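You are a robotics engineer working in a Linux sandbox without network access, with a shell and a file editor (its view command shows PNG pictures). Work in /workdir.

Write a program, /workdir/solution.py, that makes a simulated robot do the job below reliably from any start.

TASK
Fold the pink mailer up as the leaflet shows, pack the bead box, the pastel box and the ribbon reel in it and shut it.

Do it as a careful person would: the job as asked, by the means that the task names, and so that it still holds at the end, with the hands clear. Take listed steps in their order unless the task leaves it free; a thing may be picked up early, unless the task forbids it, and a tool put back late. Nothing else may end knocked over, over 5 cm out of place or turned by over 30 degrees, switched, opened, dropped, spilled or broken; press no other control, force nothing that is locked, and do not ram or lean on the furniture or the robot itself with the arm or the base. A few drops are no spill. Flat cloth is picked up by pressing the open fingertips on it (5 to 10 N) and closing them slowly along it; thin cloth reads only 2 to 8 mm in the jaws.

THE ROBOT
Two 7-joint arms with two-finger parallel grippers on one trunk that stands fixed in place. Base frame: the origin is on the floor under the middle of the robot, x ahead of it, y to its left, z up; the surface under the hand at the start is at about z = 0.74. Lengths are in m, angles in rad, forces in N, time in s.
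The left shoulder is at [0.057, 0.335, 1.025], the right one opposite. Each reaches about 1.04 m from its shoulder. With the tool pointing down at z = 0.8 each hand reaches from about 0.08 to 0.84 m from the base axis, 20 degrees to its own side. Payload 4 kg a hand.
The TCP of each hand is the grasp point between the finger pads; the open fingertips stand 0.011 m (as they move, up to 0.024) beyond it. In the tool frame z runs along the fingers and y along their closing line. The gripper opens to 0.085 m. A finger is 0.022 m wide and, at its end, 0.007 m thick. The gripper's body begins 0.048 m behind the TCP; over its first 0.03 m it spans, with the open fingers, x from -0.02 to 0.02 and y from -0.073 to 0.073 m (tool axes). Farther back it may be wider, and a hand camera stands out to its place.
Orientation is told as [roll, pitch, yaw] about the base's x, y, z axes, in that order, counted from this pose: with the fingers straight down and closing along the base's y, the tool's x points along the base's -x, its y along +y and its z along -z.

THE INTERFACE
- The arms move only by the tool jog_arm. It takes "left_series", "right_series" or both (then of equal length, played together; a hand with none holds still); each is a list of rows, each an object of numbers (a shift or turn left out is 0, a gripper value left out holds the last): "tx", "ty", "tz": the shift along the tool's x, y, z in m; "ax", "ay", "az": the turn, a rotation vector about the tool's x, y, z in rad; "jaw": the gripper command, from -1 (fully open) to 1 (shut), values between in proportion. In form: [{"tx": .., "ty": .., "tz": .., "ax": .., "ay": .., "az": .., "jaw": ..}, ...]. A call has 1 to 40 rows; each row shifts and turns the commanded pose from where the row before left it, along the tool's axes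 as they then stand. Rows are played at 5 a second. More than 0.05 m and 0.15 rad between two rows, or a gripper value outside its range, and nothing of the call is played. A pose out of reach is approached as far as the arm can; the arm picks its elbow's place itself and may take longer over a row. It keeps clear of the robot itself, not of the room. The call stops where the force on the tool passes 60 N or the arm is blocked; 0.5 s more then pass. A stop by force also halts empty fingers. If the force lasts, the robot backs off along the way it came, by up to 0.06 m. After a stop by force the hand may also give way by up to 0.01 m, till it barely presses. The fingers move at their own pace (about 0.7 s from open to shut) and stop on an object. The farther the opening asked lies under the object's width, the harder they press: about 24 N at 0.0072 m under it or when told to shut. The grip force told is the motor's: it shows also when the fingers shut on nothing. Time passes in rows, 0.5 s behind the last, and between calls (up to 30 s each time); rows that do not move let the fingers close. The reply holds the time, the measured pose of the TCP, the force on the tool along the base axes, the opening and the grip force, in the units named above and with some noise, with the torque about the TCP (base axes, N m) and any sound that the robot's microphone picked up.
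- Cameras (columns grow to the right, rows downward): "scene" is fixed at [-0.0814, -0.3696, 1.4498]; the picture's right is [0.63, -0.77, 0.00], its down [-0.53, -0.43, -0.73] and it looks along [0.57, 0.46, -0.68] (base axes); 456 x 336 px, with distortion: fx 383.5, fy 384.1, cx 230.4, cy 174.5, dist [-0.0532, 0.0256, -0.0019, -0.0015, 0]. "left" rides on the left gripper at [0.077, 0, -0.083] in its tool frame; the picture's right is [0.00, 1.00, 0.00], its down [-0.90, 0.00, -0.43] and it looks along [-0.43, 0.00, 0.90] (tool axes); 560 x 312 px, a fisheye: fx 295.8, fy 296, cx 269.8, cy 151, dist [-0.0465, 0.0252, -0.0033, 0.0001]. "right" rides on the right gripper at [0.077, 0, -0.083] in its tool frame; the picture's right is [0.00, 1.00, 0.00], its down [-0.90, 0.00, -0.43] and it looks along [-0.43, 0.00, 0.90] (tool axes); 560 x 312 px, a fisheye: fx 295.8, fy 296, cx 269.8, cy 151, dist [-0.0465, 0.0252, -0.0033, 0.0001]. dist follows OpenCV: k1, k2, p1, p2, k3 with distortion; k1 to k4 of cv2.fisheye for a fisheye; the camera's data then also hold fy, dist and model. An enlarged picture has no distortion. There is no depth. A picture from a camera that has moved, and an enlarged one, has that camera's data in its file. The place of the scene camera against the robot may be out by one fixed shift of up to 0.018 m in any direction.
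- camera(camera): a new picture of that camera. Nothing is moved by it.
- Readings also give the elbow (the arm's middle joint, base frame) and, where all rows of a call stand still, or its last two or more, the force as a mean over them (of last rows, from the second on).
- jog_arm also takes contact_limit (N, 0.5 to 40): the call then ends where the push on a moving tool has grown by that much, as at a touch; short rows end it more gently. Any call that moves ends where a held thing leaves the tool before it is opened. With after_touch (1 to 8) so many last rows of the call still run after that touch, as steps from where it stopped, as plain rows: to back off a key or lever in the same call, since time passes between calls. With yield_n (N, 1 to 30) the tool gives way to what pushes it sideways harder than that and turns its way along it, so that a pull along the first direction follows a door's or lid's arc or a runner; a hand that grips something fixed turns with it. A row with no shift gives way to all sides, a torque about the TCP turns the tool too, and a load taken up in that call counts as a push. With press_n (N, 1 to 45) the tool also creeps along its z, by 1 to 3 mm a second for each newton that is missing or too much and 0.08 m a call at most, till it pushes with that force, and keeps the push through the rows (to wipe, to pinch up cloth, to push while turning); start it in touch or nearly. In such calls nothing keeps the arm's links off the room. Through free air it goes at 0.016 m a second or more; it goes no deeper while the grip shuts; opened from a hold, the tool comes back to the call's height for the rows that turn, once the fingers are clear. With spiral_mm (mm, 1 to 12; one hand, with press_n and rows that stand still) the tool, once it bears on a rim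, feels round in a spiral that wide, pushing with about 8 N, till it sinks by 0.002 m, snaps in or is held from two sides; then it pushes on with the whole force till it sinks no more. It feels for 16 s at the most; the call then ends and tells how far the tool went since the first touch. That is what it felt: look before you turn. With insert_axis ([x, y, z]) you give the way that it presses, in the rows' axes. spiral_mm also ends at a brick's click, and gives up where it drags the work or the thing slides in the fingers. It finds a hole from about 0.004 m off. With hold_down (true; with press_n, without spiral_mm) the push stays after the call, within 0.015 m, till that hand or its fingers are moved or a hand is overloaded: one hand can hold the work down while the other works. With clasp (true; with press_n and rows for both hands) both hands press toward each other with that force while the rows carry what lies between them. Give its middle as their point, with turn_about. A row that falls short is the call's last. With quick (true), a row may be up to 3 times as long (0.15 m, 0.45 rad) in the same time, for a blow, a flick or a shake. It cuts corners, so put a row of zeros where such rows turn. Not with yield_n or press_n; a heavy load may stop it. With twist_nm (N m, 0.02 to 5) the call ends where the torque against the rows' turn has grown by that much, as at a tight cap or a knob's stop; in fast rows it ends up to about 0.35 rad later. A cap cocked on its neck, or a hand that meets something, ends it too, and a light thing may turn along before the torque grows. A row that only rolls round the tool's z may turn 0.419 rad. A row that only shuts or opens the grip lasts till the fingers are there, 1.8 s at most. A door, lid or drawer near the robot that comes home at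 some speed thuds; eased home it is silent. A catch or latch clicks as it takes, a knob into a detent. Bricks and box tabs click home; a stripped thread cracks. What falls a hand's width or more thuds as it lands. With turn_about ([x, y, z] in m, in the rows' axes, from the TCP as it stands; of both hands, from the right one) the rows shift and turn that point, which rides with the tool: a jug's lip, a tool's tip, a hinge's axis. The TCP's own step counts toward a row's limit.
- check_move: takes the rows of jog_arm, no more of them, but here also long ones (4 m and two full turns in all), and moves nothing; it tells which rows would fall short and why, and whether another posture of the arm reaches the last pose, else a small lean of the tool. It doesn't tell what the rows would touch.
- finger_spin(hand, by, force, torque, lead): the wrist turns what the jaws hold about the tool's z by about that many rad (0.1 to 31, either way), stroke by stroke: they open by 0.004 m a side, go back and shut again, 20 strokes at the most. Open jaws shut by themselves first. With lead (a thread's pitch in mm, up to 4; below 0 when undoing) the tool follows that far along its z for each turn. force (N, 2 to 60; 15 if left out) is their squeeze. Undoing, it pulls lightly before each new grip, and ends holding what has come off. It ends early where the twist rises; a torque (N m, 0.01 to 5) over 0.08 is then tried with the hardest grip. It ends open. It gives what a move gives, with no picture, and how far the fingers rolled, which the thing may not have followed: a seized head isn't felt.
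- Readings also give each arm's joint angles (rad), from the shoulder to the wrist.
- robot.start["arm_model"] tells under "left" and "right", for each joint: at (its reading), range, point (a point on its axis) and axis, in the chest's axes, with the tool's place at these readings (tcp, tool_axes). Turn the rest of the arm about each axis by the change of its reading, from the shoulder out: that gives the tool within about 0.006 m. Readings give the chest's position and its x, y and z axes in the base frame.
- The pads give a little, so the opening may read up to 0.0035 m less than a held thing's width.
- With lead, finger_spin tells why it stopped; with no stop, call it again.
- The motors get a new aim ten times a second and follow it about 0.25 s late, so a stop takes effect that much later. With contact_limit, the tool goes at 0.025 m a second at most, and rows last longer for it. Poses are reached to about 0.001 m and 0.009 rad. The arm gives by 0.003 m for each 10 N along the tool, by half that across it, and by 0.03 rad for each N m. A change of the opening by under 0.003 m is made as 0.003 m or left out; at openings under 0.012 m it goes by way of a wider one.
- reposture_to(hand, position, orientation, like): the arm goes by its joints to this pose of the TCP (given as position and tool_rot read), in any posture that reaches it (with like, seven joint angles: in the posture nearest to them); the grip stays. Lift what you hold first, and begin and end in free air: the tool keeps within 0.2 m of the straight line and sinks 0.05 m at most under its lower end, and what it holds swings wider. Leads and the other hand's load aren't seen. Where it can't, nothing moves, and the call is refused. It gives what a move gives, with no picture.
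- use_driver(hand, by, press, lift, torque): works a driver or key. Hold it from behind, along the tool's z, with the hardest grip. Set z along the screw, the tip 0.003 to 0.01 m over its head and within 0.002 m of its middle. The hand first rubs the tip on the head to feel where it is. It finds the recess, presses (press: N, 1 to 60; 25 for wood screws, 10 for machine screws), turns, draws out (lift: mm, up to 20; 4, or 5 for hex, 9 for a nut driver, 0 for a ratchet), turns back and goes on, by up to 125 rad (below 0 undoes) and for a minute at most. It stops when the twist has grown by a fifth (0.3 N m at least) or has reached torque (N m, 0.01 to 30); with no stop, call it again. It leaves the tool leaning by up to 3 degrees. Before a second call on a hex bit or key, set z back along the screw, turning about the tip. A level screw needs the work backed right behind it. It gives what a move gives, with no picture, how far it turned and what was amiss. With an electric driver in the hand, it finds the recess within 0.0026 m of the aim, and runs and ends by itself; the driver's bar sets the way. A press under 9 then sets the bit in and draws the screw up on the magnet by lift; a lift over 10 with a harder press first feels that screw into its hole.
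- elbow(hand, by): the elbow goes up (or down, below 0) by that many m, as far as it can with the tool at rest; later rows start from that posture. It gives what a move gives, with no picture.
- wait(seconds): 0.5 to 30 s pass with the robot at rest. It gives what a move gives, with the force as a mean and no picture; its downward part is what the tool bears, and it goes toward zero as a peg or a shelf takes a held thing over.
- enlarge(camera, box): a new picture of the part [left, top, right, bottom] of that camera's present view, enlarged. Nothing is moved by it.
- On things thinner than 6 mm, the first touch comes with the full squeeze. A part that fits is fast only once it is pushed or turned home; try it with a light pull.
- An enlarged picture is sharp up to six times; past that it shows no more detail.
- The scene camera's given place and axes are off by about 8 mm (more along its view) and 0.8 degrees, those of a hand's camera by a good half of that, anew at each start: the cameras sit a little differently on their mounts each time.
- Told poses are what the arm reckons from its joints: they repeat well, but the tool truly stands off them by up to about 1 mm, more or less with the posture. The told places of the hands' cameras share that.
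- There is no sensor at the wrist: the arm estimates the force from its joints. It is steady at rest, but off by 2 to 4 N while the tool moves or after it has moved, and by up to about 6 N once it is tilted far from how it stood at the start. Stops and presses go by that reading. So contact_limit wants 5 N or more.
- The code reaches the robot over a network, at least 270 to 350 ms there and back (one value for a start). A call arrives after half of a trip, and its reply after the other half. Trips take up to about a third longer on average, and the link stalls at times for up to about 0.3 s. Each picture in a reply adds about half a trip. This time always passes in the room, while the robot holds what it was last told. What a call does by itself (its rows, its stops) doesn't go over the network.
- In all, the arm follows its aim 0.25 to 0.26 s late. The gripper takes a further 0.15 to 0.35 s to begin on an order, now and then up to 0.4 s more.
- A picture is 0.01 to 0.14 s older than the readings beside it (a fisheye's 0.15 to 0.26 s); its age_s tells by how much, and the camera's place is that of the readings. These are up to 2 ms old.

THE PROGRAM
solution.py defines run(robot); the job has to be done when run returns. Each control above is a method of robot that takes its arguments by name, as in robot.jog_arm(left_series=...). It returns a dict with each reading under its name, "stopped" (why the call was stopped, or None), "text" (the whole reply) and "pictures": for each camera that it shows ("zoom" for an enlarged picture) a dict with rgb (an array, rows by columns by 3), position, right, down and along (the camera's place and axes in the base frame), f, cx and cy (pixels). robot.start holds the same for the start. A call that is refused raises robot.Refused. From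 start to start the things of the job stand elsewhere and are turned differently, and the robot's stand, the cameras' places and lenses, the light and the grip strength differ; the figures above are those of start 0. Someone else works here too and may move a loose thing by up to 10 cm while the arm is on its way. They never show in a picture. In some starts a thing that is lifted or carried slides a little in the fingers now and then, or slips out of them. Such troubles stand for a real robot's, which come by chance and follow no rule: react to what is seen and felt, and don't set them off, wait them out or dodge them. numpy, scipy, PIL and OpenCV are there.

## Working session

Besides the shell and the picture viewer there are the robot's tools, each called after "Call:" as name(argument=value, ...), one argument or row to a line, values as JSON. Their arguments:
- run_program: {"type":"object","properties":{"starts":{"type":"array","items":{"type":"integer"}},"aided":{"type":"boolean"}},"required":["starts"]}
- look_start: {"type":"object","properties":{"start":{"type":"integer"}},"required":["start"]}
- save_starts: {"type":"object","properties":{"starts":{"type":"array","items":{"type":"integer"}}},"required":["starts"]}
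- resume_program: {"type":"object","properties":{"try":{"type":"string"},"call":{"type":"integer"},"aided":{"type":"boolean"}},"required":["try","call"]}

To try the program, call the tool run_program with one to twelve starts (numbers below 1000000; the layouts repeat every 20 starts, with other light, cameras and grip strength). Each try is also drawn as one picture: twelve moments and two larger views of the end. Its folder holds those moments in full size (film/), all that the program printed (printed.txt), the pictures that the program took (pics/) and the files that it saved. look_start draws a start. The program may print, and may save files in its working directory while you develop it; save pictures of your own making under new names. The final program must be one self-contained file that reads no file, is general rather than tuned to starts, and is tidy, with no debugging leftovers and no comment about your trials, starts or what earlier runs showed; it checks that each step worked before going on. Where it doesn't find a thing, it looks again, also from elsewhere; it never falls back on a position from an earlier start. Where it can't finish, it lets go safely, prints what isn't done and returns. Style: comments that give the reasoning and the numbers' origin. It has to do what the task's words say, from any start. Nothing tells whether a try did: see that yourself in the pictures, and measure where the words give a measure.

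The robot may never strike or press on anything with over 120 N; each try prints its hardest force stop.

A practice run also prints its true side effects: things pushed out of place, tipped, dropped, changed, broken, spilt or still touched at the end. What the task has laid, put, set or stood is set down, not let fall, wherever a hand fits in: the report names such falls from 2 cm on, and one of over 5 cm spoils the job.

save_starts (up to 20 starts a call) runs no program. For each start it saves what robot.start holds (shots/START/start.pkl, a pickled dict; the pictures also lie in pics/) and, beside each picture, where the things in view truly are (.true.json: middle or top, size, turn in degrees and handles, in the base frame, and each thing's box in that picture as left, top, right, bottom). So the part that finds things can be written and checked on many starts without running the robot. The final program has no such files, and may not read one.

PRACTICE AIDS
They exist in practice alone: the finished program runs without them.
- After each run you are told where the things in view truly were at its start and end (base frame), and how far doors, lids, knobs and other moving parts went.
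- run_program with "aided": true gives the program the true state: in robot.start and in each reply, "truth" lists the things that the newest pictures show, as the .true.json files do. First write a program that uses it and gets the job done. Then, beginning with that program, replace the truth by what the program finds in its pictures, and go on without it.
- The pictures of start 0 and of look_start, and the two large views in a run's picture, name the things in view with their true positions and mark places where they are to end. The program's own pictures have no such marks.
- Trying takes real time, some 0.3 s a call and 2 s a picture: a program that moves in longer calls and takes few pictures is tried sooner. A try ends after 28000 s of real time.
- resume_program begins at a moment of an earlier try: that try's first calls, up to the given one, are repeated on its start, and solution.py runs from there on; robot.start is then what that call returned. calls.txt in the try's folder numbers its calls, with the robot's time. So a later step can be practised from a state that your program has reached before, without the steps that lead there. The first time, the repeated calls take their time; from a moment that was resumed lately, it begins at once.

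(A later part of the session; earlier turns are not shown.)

```bash
cd /workdir; ls runs/061_start510; ls runs/061_start510/pics | head -50; cat runs/05*_start449/printed.txt runs/05*_start426/printed.txt
```

```text
calls.txt
film
film.png
pics
printed.txt
solution.py
000_left.json
000_left.png
000_right.json
000_right.png
000_scene.json
000_scene.png
005_left.json
005_left.png
006_right.json
006_right.png
008_left.json
008_left.png
009_right.json
009_right.png
012_left.json
012_left.png
013_right.json
013_right.png
017_right.json
017_right.png
021_left.json
021_left.png
038_right.json
038_right.png
051_right.json
051_right.png
069_right.json
069_right.png
106_right.json
106_right.png
116_right.json
116_right.png
131_right.json
131_right.png
168_right.json
168_right.png
179_right.json
179_right.png
196_right.json
196_right.png
199_right.json
199_right.png
201_left.json
201_left.png
215_left.json
215_left.png
217_left.json
217_left.png
263_left.json
263_left.png
Trouble with the front wall: a move was stopped: stopped in row 11 (right hand): the force on the tool passed its limit at 60 N (the readings are from after the stop); the commanded pose is now the measured one.
Trouble with the front wall: the front wall's edge slips off the finger.
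The mailer is folded, packed and shut.
The mailer is folded, packed and shut.
Trouble with the front wall: a move was stopped: stopped in row 11 (right hand): the force on the tool passed its limit at 60 N (the readings are from after the stop); the commanded pose is now the measured one.
Trouble with packing the pastel box: a finger came down on something.
Trouble with packing the pastel box: the pastel box is not square between the fingers.
Trouble with packing the pastel box: the pastel box is not square between the fingers.
Trouble with packing the pastel box: the pastel box is not square between the fingers.
Trouble with packing the pastel box: a finger came down on something.
Trouble with packing the pastel box: the pastel box is not square between the fingers.
Trouble with packing the pastel box: a finger came down on something.
Giving up: there is no getting on with packing the pastel box.
Not done: packing the pastel box, packing the ribbon reel, the tuck flap and left wing, the right wing, the lid.
The mailer is folded, packed and shut.
```

```bash
cd /workdir; sed -n 90,150p runs/061_start510/calls.txt | tr '\n' ';'; echo; cat dev/tile.py; python3 dev/tile.py 061_start510 38 170; cat dev/m7.py; cat dev/m1.py; cat dev/mk.sh; cat dev/wrap.py
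```

```text
90 204.5 s camera;91 211.4 s jog_arm;92 213.3 s jog_arm;93 214.7 s jog_arm;94 216.4 s jog_arm;95 218.0 s jog_arm;96 220.0 s jog_arm;97 222.1 s jog_arm;98 231.9 s wait;99 234.1 s jog_arm;100 237.5 s jog_arm;101 238.6 s jog_arm;102 241.8 s jog_arm;103 242.2 s camera;104 249.0 s jog_arm;105 250.8 s jog_arm;106 252.4 s jog_arm;107 255.1 s jog_arm;108 257.4 s jog_arm;109 259.5 s jog_arm;110 261.8 s jog_arm;111 264.4 s jog_arm;112 268.5 s jog_arm;113 270.3 s jog_arm;114 272.1 s jog_arm;115 273.6 s jog_arm;116 276.6 s jog_arm;117 279.1 s jog_arm;118 280.1 s jog_arm;119 281.2 s jog_arm;120 283.0 s jog_arm;121 285.0 s jog_arm;122 286.4 s jog_arm;123 291.3 s jog_arm;124 293.6 s jog_arm;125 294.8 s jog_arm;126 297.1 s wait;127 298.1 s jog_arm;128 300.4 s wait;129 301.4 s jog_arm;130 303.8 s wait;131 309.1 s jog_arm;132 311.0 s jog_arm;133 311.9 s jog_arm;134 314.8 s jog_arm;135 315.2 s camera;136 320.2 s jog_arm;137 323.5 s jog_arm;138 328.4 s jog_arm;139 330.1 s jog_arm;140 331.8 s jog_arm;141 333.6 s jog_arm;142 336.2 s jog_arm;143 339.7 s jog_arm;144 340.0 s camera;145 343.4 s jog_arm;146 355.6 s reposture_to;147 358.6 s jog_arm;148 364.2 s jog_arm;149 365.2 s jog_arm;150 366.8 s jog_arm;
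import sys,glob,re
from PIL import Image, ImageDraw
run,a,b=sys.argv[1],int(sys.argv[2]),int(sys.argv[3])
num=lambda n:int(re.findall(r'(\d+)_',n.split('/')[-1])[0])
sel=sorted([n for n in glob.glob('runs/%s/pics/*.png'%run) if a<=num(n)<=b],key=num)
W,H=560,312
im=Image.new('RGB',(W*3,H*((len(sel)+2)//3)))
for i,n in enumerate(sel):
    p=Image.open(n).convert('RGB'); ImageDraw.Draw(p).text((4,4),n.split('/')[-1],fill=(255,255,0)); im.paste(p,((i%3)*W,(i//3)*H))
im.save('dev/tile.png'); print(len(sel))
7
def restore(j, path):
    S = pickle.load(open(path, 'rb'))
    j.box = Mailer(0, 0, 0, 0); f = j.box.folds; vars(j.box).update(S['box']); j.box.folds = {**f, **j.box.folds}; j.clicks = S['clicks']; j.bench = Bench(**S['bench'])
    for h in HANDS:
        vars(j.cameras[h]).update(S['cams'][h])
    j.arms.read(j.arms.robot.wait(seconds=0.5))
    for h in HANDS:
        j.arms.aim[h] = j.arms.at[h].copy(); j.arms.aim[h][6] = 0
    print(j.arms.aim)
    for g, (p, y, k) in zip(j.goods, S['goods']): g.place, g.yaw, g.packed = p, y, k
    j.flat, j.upright, j.side = S['flat'], S['upright'], S['side']
    j.chart = TableMap([], j.box.table)
def body(j):
    restore(j, '/workdir/dev/s406.pkl')
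    for st in list(j.steps())[-6:-3]:
        print(st[0])
    for k, st in enumerate(j.steps()):
        if k >= 6: j.stage(*st)
    j.retire(*HANDS)
    print(open('notes.txt').read())
def run(robot): guarded(robot, body)
def run(robot): Dev(robot).do()
#!/bin/bash
# mk.sh main.py : builds solution.py for a dev run
cd /workdir; cat src/[a-y]_*.py dev/wrap.py dev/$1 > solution.py; python3 -m py_compile solution.py


import os, pickle
np.set_printoptions(precision=1, suppress=True, linewidth=170)
START = int(os.getcwd().split('start')[-1].split('_')[0]) if 'start' in os.getcwd() else 0
VAR = START // 20
def ab(n): return ''.join(w[0] for w in n.split()).upper() if n != 'lid' else 'LID'


class Dev(Job):
    def __init__(self, robot):
        super().__init__(robot)
        self.truth = {}; self.n = -1; self.shown = {}; self.rec = []
        a = self.arms
        read = a.read
        def reading(reply):
            for t in reply.get('truth') or []:
                self.truth[t['name']] = t
            if False and reply.get('stopped') and 'as was asked' not in reply['stopped'] and 'left the tool' not in reply['stopped']: print('   STOP', self.n + 1, reply['stopped'][:110])
            r = read(reply); self.n += 1; a.reply = reply
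            with open('log.txt', 'a') as f:
                f.write(f"{self.n} t={reply.get('clock')} " + ' | '.join(f"{h[0].upper()} aim {a.aim[h]} off {a.at[h]-a.aim[h]} f {a.force[h]} q {np.round(reply.get(h+'_joint angles', 0), 1)}" for h in HANDS) + ' | ' + self.state() + '\n      ' + ' / '.join(l for l in reply.get('text', '').split('\n') if not any(l.startswith(k) for k in ('left_', 'right_', 'left joints', 'right joints', 'chest', 'clock', 'truth')))[:400] + '\n')
            for h, p in (reply.get('pictures') or {}).items():
                if self.n > 0 and p and self.box: pickle.dump((h, p, self.cameras[h].mount, self.cameras[h].cast, vars(self.box), self.truth), open(f'view{self.n:03d}.pkl', 'wb'))
            return r
        a.read = reading
        reading(robot.start)

    def state(self):
        m = self.truth.get('pink mailer')
        if not m: return ''
        return (f"M {m['centre'][0]*1000:.0f},{m['centre'][1]*1000:.0f},{m['centre'][2]*1000-741:.0f} y{wrap(m['yaw']+90):.0f} t{m['tilt']} | "
              + ' '.join(f"{ab(n[12:])}{t['now']:.0f}" for n, t in sorted(self.truth.items()) if 'now' in t and 'mailer' in n and abs(t['now']) > 2.5 and (abs(t['now'] - 90) > 4.6 or n.endswith(('lid', 'flap', 'back wall')))))

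    def note(self, tag, seen=None, good=None):
        a = self.arms; f = lambda h: ','.join(f'{v:.0f}' for v in a.force[h])
        extra = ''
        if seen: extra = ' || ' + ' '.join(f'{ab(n)}{v:.0f}' for n, v in seen.folds.items() if v not in (0, 90))
        if good and good.name in self.truth: t = self.truth[good.name]; extra = f" || true {np.array(t['centre'])*1e3} {t['yaw']}"
        with open('notes.txt', 'a') as o:
            o.write(f"#{self.n} {tag} t={a.reply.get('clock')} fL {f('left')} fR {f('right')} | {self.state()}{extra}\n")
        with open(f'state{self.n:03d}.pkl', 'wb') as o:
            if seen: pickle.dump(dict(box=vars(seen), clicks=self.clicks, aim=a.aim, side=self.side, bench=vars(self.bench), cams={h: vars(c) for h, c in self.cameras.items()},
                                 goods=[(g.place, g.yaw, g.packed) for g in self.goods], flat=getattr(self, 'flat', None), upright=getattr(self, 'upright', None)), o)
        if not seen: os.remove(f'state{self.n:03d}.pkl')


def guarded(robot, body):
    j = Dev(robot)
    try:
        body(j)
    except Trouble as e:
        import traceback
        print('TROUBLE', e, [f'{t.name}:{t.lineno}' for t in traceback.extract_tb(e.__traceback__)][2:]); j.note('at trouble')
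```

```bash
cd /workdir; cat src/d_job.py
```

```text
# ---------------------------------------------------------------------------------------------
# Making room
# ---------------------------------------------------------------------------------------------

def slide_stops(box, x, y):
    """The blank's way to (x, y) and yaw 0, in legs of a quarter turn at most.

    It is moved before it is turned, as only the goal is known to leave room for the lid to swing.
    Crosswise it stays 40 mm farther from the table's edge, to keep the near finger on the table.
    """
    start = vec(box.x, box.y, box.yaw)
    if abs(box.yaw) > 95:
        legs = [[start, vec(x + 40, y, box.yaw), vec(x + 40, y, np.sign(box.yaw) * 90)]]
        legs.append([legs[0][-1], vec(x, y, 0)])
    else:
        legs = [[start, vec(x + ramp(abs(box.yaw), (30, 90), (0, 40)), y, box.yaw), vec(x, y, 0)]]
    return [[a + (b - a) * t for a, b in zip(leg, leg[1:]) for t in np.linspace(0, 1, 11)[1:]] for leg in legs]


def taken_up(chart, box, flat, upright):
    """For each square of the map, how far it is from all that the card or a low hand will yet sweep.

    The blank is to lie at flat while its two long walls are raised, and then to stand at upright.
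    """
    swept = np.zeros(chart.points.shape[:2], np.uint8)

    def mark(points):
        cv2.fillPoly(swept, [np.round(chart.cells(points)[:, ::-1]).astype(np.int32)], 1)

    def mark_band(near, far, half):
        mark(vec((near, -half), (far, -half), (far, half), (near, half)) + (0, upright[1]))

    if box.folds["back"] < 60:
        for stop in [(box.x, box.y, box.yaw)] + sum(slide_stops(box, *flat), []):
            blank = Mailer(*stop, 0)
            for *_, outline in PANELS.values():
                mark(blank.point(at_height(np.array(outline, float), 0)))
            mark(blank.point([(-100, -180, 0), (100, -180, 0), (100, 180, 0), (-100, 180, 0)]))
        mark_band(flat[0] - 150, flat[0], 165)
    # The side flaps, the ears with the hands that bend them, and the finger that goes under a flap.
    mark_band(min(box.x, upright[0]) - 62, max(box.x, upright[0]) + 62, 230)
    mark_band(min(box.x, upright[0]) - 90, upright[0] + 135, 165)
    mark_band(upright[0] - 40, upright[0] + 25, 275)
    return ndimage.distance_transform_edt(swept == 0) * chart.CELL


# ---------------------------------------------------------------------------------------------
# The job
# ---------------------------------------------------------------------------------------------

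class Job(Folding):
    """Looks, decides on the next move, and checks it."""

    def __init__(self, robot):
        super().__init__(robot)
        self.troubles = (Trouble, robot.Refused)
        self.cameras = {h: Camera() for h in HANDS}
        # The floor is 114 x 170 mm inside. The two smaller goods go along the back wall, with the
        # wrist leaning away from the lid and tilted away from the nearer side wall, since the
        # gripper's links are 114 mm wide at the rim. The pastel box lies along the front wall.
        self.goods = [Good("bead box", "blue", 56, 42, (24, 42), lean=-18, tilt=17),
                      Good("pastel box", "green", 40, 70, (-28, -10)),
                      Good("ribbon reel", "red", 50, 50, (27, -29), lean=-18, tilt=-8, round_=True)]
        self.bench = self.chart = self.flat = self.upright = None
        # The hand that has last looked at the mailer, as long as nothing has been done since.
        self.looker = None
        # The sides whose wing has to be bent again before the lid comes down.
        self.slack = None

    def view(self, hand):
        return View(self.arms.picture(hand), self.cameras[hand])

    def overview(self, height):
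        """Both hands look down from three sides, which also tells a camera's shift from a thing's."""
        pictures = []
        for p in (pose(400, 130, height, 0, (22, 0)), pose(470, 160, height, 90, (0, 18)), pose(540, 130, height, 180, (-10, 0))):
            self.arms.travel({h: [mirrored(p, SIDE[h])] for h in HANDS})
            pictures += [(h, self.arms.picture(h)) for h in HANDS]
        self.arms.travel({h: [mirrored(pose(450, 250, 1020, 20), SIDE[h])] for h in HANDS})
        return pictures

    def views_around(self, height=1080):
        self.retire(*HANDS)
        return [View(p, self.cameras[h]) for h, p in self.overview(height)]

    def survey(self):
        """Finds the blank, the table and the goods. The blank's outline also calibrates the cameras."""
        for h in HANDS:
            self.arms.straighten(h, mirrored(pose(450, 250, 1000, 30), SIDE[h]))
        for height in (1080, 1040, 1100):
            pictures = self.overview(height)
            for h, camera in self.cameras.items():
                camera.balance([p for hand, p in pictures if hand == h])
            views = [View(p, self.cameras[h]) for h, p in pictures]
            share, *guess = TableMap(views, 740).find_blank()

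            def shape_of(values):
                self.cameras["left"].mount[:], self.cameras["right"].mount[:] = values[4:10], values[10:]
                return mailer_shape(Mailer(*values[:4]))

            # The table is at about 740, and a hand's camera may be off by 4 mm and 0.4 degrees.
            values, fitting = fit_outline(views, "pink", shape_of, np.r_[guess, 740, np.zeros(12)],
                                          [30, 30, 10, 1] + [4, 4, 4, 0.4, 0.4, 0.4] * 2)
            shape_of(values)
            self.note("survey share %.2f fitting %d table %.1f" % (share, fitting, values[3]))
            # A blank in plain view is pink nearly all over, and gives over a thousand points that fit.
            if share > 0.4 and fitting > 400:
                break
        else:
            raise Trouble("the flat mailer was not found")
        self.box = Mailer(values[0], values[1], wrap(values[2]), values[3])
        self.chart = TableMap(views, self.box.table)
        self.bench = self.chart.find_bench()
        self.find_goods(views)

    def find_goods(self, views):
        """Updates the goods on the table, and returns those that were seen."""
        shape = mailer_shape(self.box)
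        chart = TableMap([v.without(shape) for v in views], self.box.table)
        allowed = (self.bench.inside(chart.points) > -10) & (self.bench.from_leaflet(chart.points) > 0)
        return [good for good in self.goods if find_good(good, chart, allowed)]

    def lying(self):
        return [good for good in self.goods if good.place is not None and not good.packed]

    def station(self, hand, p):
        """A pose beside the mailer that doesn't turn with it."""
        return Mailer(self.box.x, self.box.y, 0, self.box.table).base(p, SIDE[hand])

    def look(self, doubts=(), both_ways=False):
        """The other hand looks down on the mailer; updates it and the goods.

        A true fit leaves 3 % of the silhouette amiss at worst. A mailer that has moved is looked at
        again from over its new place, and one that is not recognised, from all around.
        """
        hand, own = self.hand("other"), self.hand("own")
        above = pose(10 if self.box.folds["back"] > 60 else -45, 25, 330)
        for _ in range(3):
            views = []
            for p in [pose(-40, 25, 330, 180)] * both_ways + [above]:
                aside = self.arms.aim[own] if self.arms.holding else self.station(own, REST)
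                self.arms.travel({hand: [self.station(hand, p)], own: [aside]})
                views.append(self.view(hand))
            seen, misfit = track_mailer(views, self.box, self.bench, doubts)
            self.note("look %s misfit %.3f" % (vec(seen.x, seen.y, seen.yaw), misfit), seen=seen)
            if misfit < 0.1 and np.hypot(seen.x - self.box.x, seen.y - self.box.y) < 30:
                break
            if misfit > 0.1 and not self.arms.holding:
                seen, misfit = track_mailer(self.views_around(), self.box, self.bench, doubts)
                self.note("far look %s misfit %.3f" % (vec(seen.x, seen.y, seen.yaw), misfit), seen=seen)
            if misfit < 0.15:
                self.box = seen
        else:
            raise Trouble("the mailer is not as it was left")
        self.box, self.looker = seen, hand
        on_table = self.find_goods(views[-1:])
        if min(self.clicks.values()) >= 2:
            for good in self.goods:
                inside = lies_inside(good, views[-1], seen)
                if good.packed:
                    # One that was felt to stand in there may be hidden by another, but must not show outside.
                    good.packed = inside or good not in on_table
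                else:
                    # One that has no place on the table any more may have slipped from the fingers into it.
                    good.packed = inside and good.place is None

    def retire(self, *hands):
        """Takes hands up and to their own sides."""
        ways = {}
        for h in hands:
            p = self.arms.aim[h].copy()
            p[2], p[6] = max(p[2], self.box.table + 130), 0
            behind = p[0] > self.box.x + 70 and p[2] < self.box.table + 250
            ways[h] = [p] + (self.round_the_lid(h, p) if behind else []) + [self.station(h, REST)]
        self.arms.travel(ways)

    def unflip(self, hand):
        """Sets a flipped wrist right, so high and far aside that the hand's swing passes over the upright lid."""
        here, aloft = self.arms.aim[hand].copy(), self.station(hand, pose(0, 300, 350, 30))
        self.arms.travel({hand: [aloft]})
        self.arms.straighten(hand, aloft)
        self.note("unflipped %s" % self.arms.joints[hand])
        self.arms.travel({hand: [here]})

    def back_off(self):
        """Sets down what is held, opens, and draws the hands out along their fingers."""
        arms = self.arms
        held, arms.holding = arms.holding, {}
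        for hand in sorted((self.hand("own"), self.hand("other")), key=lambda h: h in held):
            if hand in held:
                arms.feel(hand, shifted(arms.aim[hand], z=self.box.table - arms.aim[hand][2]))
            p = arms.at[hand]
            if p[2] < self.box.table + 240:
                gap = min(p[6] + 16, 85) if p[6] > 1.5 else 0
                out = withdrawn(p, 70, gap)
                arms.play({hand: [shifted(p, z=1, gap=gap)] * 3 + [out, shifted(out, z=40)]}, step=15)
        self.retire(*HANDS)

    # Handling the goods

    def room(self, poses, good):
        """The least distance between a hand that works on a good and all else. Standing card may be 4 degrees off."""
        balls, radii = (np.concatenate(part) for part in zip(*[hand_balls(p) for p in poses]))
        height = balls[:, 2] - self.box.table
        card = [r.mean(axis=0) + (r - r.mean(axis=0)) * k for r in mailer_shape(self.box)[1::2] for k in (0.3, 0.65, 1)]
        shapes = [card] + [g.shape(*g.place, g.yaw, self.box.table) for g in self.lying() if g is not good]
        distances = [cKDTree(np.vstack(shape)).query(balls)[0] for shape in shapes]
        return np.min(np.array([distances[0] - height * sin(4), *distances[1:], self.bench.from_leaflet(balls, height)]) - radii)

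    def strain(self, p, good):
        """How awkward a grip is: turned from the wrist's easy yaw, at the end of its reach, or near other things.

        The unit is one degree of yaw; 1 mm too little reach counts 10 and 1 mm too little room 60.
        """
        # The last joint's range, with some left over for leaning.
        if not -30 <= p[3] * self.side <= 290:
            return np.inf
        span = wrist_span(p, self.side)
        room = self.room([shifted(p, z=z, gap=min(p[6] + 24, 85)) for z in (0, 45)], good)
        return abs(p[3] * self.side - 25) + np.hypot(*p[4:6]) + 10 * max(285 - span, span - 690, 0) + 60 * max(4 - room, 0)

    def best_grip(self, good, for_packing):
        return min(good.grips(self.box.table, for_packing), key=lambda p: self.strain(p, good))

    def hover(self, good, yaw, height):
        """A pose from which the camera sees a good beside the fingers, leaning as far as the reach needs."""
        upright = pose(*(good.place + 25 * vec(cos(yaw), sin(yaw))), self.box.table + height, yaw)
        outward = upright[:3] - SHOULDER * (1, self.side, 1)
        across = vec(-outward[1], outward[0], 0) / np.hypot(*outward[:2])
        leaning = [swung(upright, vec(*good.place, self.box.table), across, a) for a in (0, -8, 8, -16, 16, -24, 24)]
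        return next((p for p in leaning if 285 < wrist_span(p, self.side) < 690), upright)

    def spot(self, good, for_packing):
        """Brings the hand of its side over a good, and looks till it lies where it was expected."""
        for attempt in range(6):
            if good.place is None and good not in self.find_goods(self.views_around(1080 - 20 * attempt)):
                continue
            self.side = 1 if good.place[1] > self.box.y else -1
            hand, expected = self.hand("own"), good.place
            yaw = self.best_grip(good, for_packing)[3]
            high = self.hover(good, yaw, 130)
            way = self.round_the_lid(hand, high)[::-1] if high[0] > self.box.x - 20 else []
            self.retire(*HANDS)
            self.arms.travel({hand: way + [high, self.hover(good, yaw, 95)]})
            view = self.view(hand)
            if good not in self.find_goods([view]):
                good.place = None
            elif np.linalg.norm(good.place - expected) < 25:
                find_height(good, view, self.box.table)
                self.note("%s at %s yaw %.0f raised %.0f" % (good.name, good.place, good.yaw, good.raised), good=good)
                return
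        raise Trouble("the %s was not found" % good.name)

    def move_aside(self, good):
        """Puts a good on the nearest free place on its side where it is easily taken again."""
        self.spot(good, False)
        points, start, grip = self.chart.points, good.place, self.best_grip(good, False)
        # It stays on the table and in reach, and an open finger (28 mm) fits between it and all else.
        room = np.minimum.reduce(
            [taken_up(self.chart, self.box, self.flat, self.upright) - 12, self.bench.inside(points) - 8,
             self.bench.from_leaflet(points) - 45, points[..., 0] - 300, 690 - points[..., 0], (points[..., 1] - self.box.y) * self.side - 120]
            + [np.linalg.norm(points - g.place, axis=-1) - g.radius - 28 for g in self.lying() if g is not good]) - good.radius
        place = points.reshape(-1, 2)[(np.linalg.norm(points - start, axis=-1) - 50 * np.minimum(room, 0)).argmin()]
        moved = shifted(grip, *(place - start), -good.raised, gap=grip[6] - 9)

        def turned_there(angle):
            return swung(moved, vec(*place, 0), (0, 0, 1), angle)

        def cost(angle):
            sweep = [shifted(turned_there(a), z=32) for a in np.linspace(0, angle, 8)]
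            return self.strain(shifted(turned_there(angle), gap=grip[6]), good) + 60 * max(-self.room(sweep, good), 0)

        down = turned_there(min(range(-150, 151, 30), key=cost))
        self.take(good, grip)
        self.arms.travel({self.hand("own"): [shifted(moved, z=32), shifted(down, z=32), shifted(down, z=12)]})
        self.set_down(down, 8)
        good.place, good.yaw = place, good.yaw + down[3] - grip[3]
        self.arms.travel({self.hand("own"): [shifted(self.arms.aim[self.hand("own")], z=40)]})
        self.retire(self.hand("own"))

    def go_watched(self, way, tolerance):
        """The own hand goes in short legs, between which the other sees whether the mailer still stands there."""
        # The labels of what is packed look like wood.
        packed = [r for good in self.goods if good.packed
                  for r in good.shape(*self.box.point((*good.berth, 0))[:2], self.box.yaw, self.box.table + CARD)]
        for start, end in zip([self.aim("own")] + way, way):
            legs = int(np.linalg.norm(end[:3] - start[:3]) / 60) + 1
            for leg in range(legs):
                self.go(own=[start + (end - start) * (leg + 1) / legs])
                share = vacated(self.view(self.hand("other")).without(packed), self.box, self.arms.at[self.hand("own")])
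                self.note("vacated %.3f at %s" % (share, self.aim("own")[:3]))
                if share > tolerance:
                    return False
        return True

    def pack(self, good):
        self.spot(good, True)
        # More strain than any yaw alone can give: it is first put where it can be taken the right way.
        if self.strain(self.best_grip(good, True), good) > 450:
            self.move_aside(good)
            self.spot(good, True)
        self.take(good, self.best_grip(good, True))
        # A shift of 20 mm bares 1 to 9 % of the silhouette, by its direction. The tolerance grows, in case that was noise.
        for tolerance in (0.015, 0.03, 0.06, 0.12):
            self.go(other=[WATCH])
            if self.go_watched(self.way_in(good), tolerance):
                self.put_in(good)
                return
            # The good waits outside, low over the table, while the mailer is found and brought back to its place.
            p = self.aim("own")
            p[2] = max(p[2], 95 if p[1] < 160 else 0)
            outside = shifted(p, y=max(300 - p[1], 0))
            self.go(own=[p, outside, shifted(outside, z=min(42 - p[2], 0))])
            self.look()
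            if self.set_right():
                self.look()
        raise Trouble("the mailer does not stay in its place")

    # The order of work

    def in_the_way(self, flat, upright):
        free = taken_up(self.chart, self.box, flat, upright)
        return [good for good in self.lying() if self.chart.look_up(free, good.place[None])[0] < good.radius]

    def choose_place(self):
        """Chooses where to work, so that as few goods as can be are in the way.

        The flat blank needs table for a finger before it, and must not reach the leaflet. Later
        the mailer stands between x = 450, where hands that lean toward the robot can just reach
        it, and 470, where a level hand still gets under the far end of the lid.
        """
        x = min(self.bench.near + 165, self.bench.foot - END_X - 22)
        self.flat, self.upright = min(
            ((vec(x, y), vec(np.clip(x, 450, 470), y)) for y in range(-60, 61, 10)),
            key=lambda places: len(self.in_the_way(*places)) + abs(places[0][1]) / 200 + 10 * (self.bench.inside(places[0] - (0, 180)) < 0))
        self.note("plan %s %s %s" % (self.flat, self.upright, [g.name for g in self.in_the_way(self.flat, self.upright)]))

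    def set_right(self):
        """Deals with one thing that would hinder the next step; tells whether there was any."""
        box, locked = self.box, min(self.clicks.values()) >= 2
        place = self.upright if self.bent(60, "back") else np.minimum(self.flat, self.upright) if self.bent(65, "front") else self.flat
        # The moves on the finished box reach less far out, so it may stand farther off.
        astray = (np.abs(vec(box.x, box.y, box.yaw) - (*place, 0)) > ((28, 28, 5) if locked else (16, 16, 3))).any()
        in_the_way = [] if locked else self.in_the_way(self.flat, self.upright)
        if in_the_way:
            self.move_aside(in_the_way[0])
        elif astray and not self.bent(30, "front"):
            self.slide_blank(slide_stops(box, *place)[0])
        elif astray and self.bent(65, "front") and not self.bent(LID_OVER_HANDLE, "lid"):
            self.carry(*place)
        else:
            return False
        return True

    def stage(self, what, side, move, done, doubts=(), both_ways=False):
        """Makes a move, up to seven times, till a look shows that it has worked.

        Doubts are the angles at which the move may have left its creases if it has failed.
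        """
        tries, troubled = 0, False
        for _ in range(20):
            try:
                if troubled:
                    troubled = False
                    self.back_off()
                self.side = side
                if self.looker != self.hand("other"):
                    self.look(doubts if tries else (), both_ways and tries > 0)
                if done():
                    return
                if tries == 7:
                    break
                self.looker = None
                for hand in filter(self.arms.flipped, HANDS):
                    self.unflip(hand)
                if not self.set_right():
                    tries += 1
                    move()
            except self.troubles as trouble:
                print("Trouble with %s: %s." % (what, trouble))
                self.note("trouble: %s" % trouble)
                self.looker, troubled = None, True
        raise Trouble("there is no getting on with " + what)

    def flaps(self):
        """Bends the tuck flap and the own side's wing, as far as they are not bent yet."""
        self.pinch_front()
        if not self.bent(35, "tuck"):
            self.tuck()
        if not self.bent(70, self.hand("own") + " wing"):
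            self.wing()
        self.unpinch()

    def lid(self):
        """Takes the next step toward a shut lid. A wing that has sagged, or has caught, is bent again first."""
        if self.slack is None:
            # A good wing is seen at 96 degrees or more.
            self.slack = [h for h in HANDS if not self.bent(92, h + " wing")]
        if self.bent(76, "lid"):
            self.press_lid()
        elif self.slack and not self.bent(LID_OVER_HANDLE, "lid"):
            self.retire(*HANDS)
            self.side = SIDE[self.slack.pop()]
            self.pinch_front()
            self.wing()
            self.unpinch()
            self.retire(*HANDS)
        elif self.lower_lid():
            self.tuck_in()
        else:
            self.slack = list(HANDS)

    def steps(self):
        """The job in its order, as arguments of stage. Each check asks for what the next move needs."""
        yield "the front wall", 1, self.front_wall, lambda: self.bent(72, "front"), [{"front": a} for a in (3, 25, 50, 81)]
        yield "the back wall", 1, self.back_wall, lambda: self.bent(78, "back"), [{"back": a} for a in (3, 30, 58, 88)]
        for h in HANDS:
            ears = h + " front ear", h + " back ear"
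            yield ("the %s ears" % h, SIDE[h], self.ears, lambda: self.bent(55, *ears),
                   [dict(zip(ears, angles)) for angles in ((80, 5), (5, 80), (5, 5))], True)
        for h in HANDS[::-1]:
            parts = h + " outer", h + " top", h + " inner"
            yield ("the %s side wall" % h, SIDE[h], self.side_wall, lambda: self.clicks[h] >= 2 and self.bent(80, parts[0]),
                   [dict(zip(parts, angles)) for angles in ((3, 3, 3), (45, 15, 3), (50, 45, 55))])
        for count, good in enumerate(self.goods, 1):
            def missing():
                return [g for g in self.goods[:count] if not g.packed]

            # The hand that is to take the good does the looking.
            side = -1 if good.place is None or good.place[1] > self.box.y else 1
            yield "packing the " + good.name, side, lambda: self.pack(missing()[0]), lambda: not missing()
        yield ("the tuck flap and left wing", 1, self.flaps, lambda: self.bent(35, "tuck") and self.bent(70, "left wing"),
               [{"tuck": 3}, {"left wing": 3}, {"left wing": 45}])
        yield "the right wing", -1, self.flaps, lambda: self.bent(70, "right wing"), [{"right wing": a} for a in (3, 45)]
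        yield "the lid", -1, self.lid, lambda: self.pressed and self.bent(82, "lid"), [{"lid": a, "tuck": 60} for a in (3, 30, 54)]

    def do(self):
        """Does the job, or as much of it as can be done, and leaves the hands clear."""
        steps, what = self.steps(), "finding the mailer"
        try:
            self.survey()
            self.choose_place()
            for what, *how in steps:
                self.stage(what, *how)
        except self.troubles as trouble:
            print("Giving up: %s." % trouble)
            print("Not done: %s." % ", ".join([what] + [step[0] for step in steps]))
            self.note("giving up: %s" % trouble)
            with contextlib.suppress(*self.troubles):
                if self.box:
                    self.back_off()
        else:
            print("The mailer is folded, packed and shut.")
            with contextlib.suppress(*self.troubles):
                self.retire(*HANDS)
```

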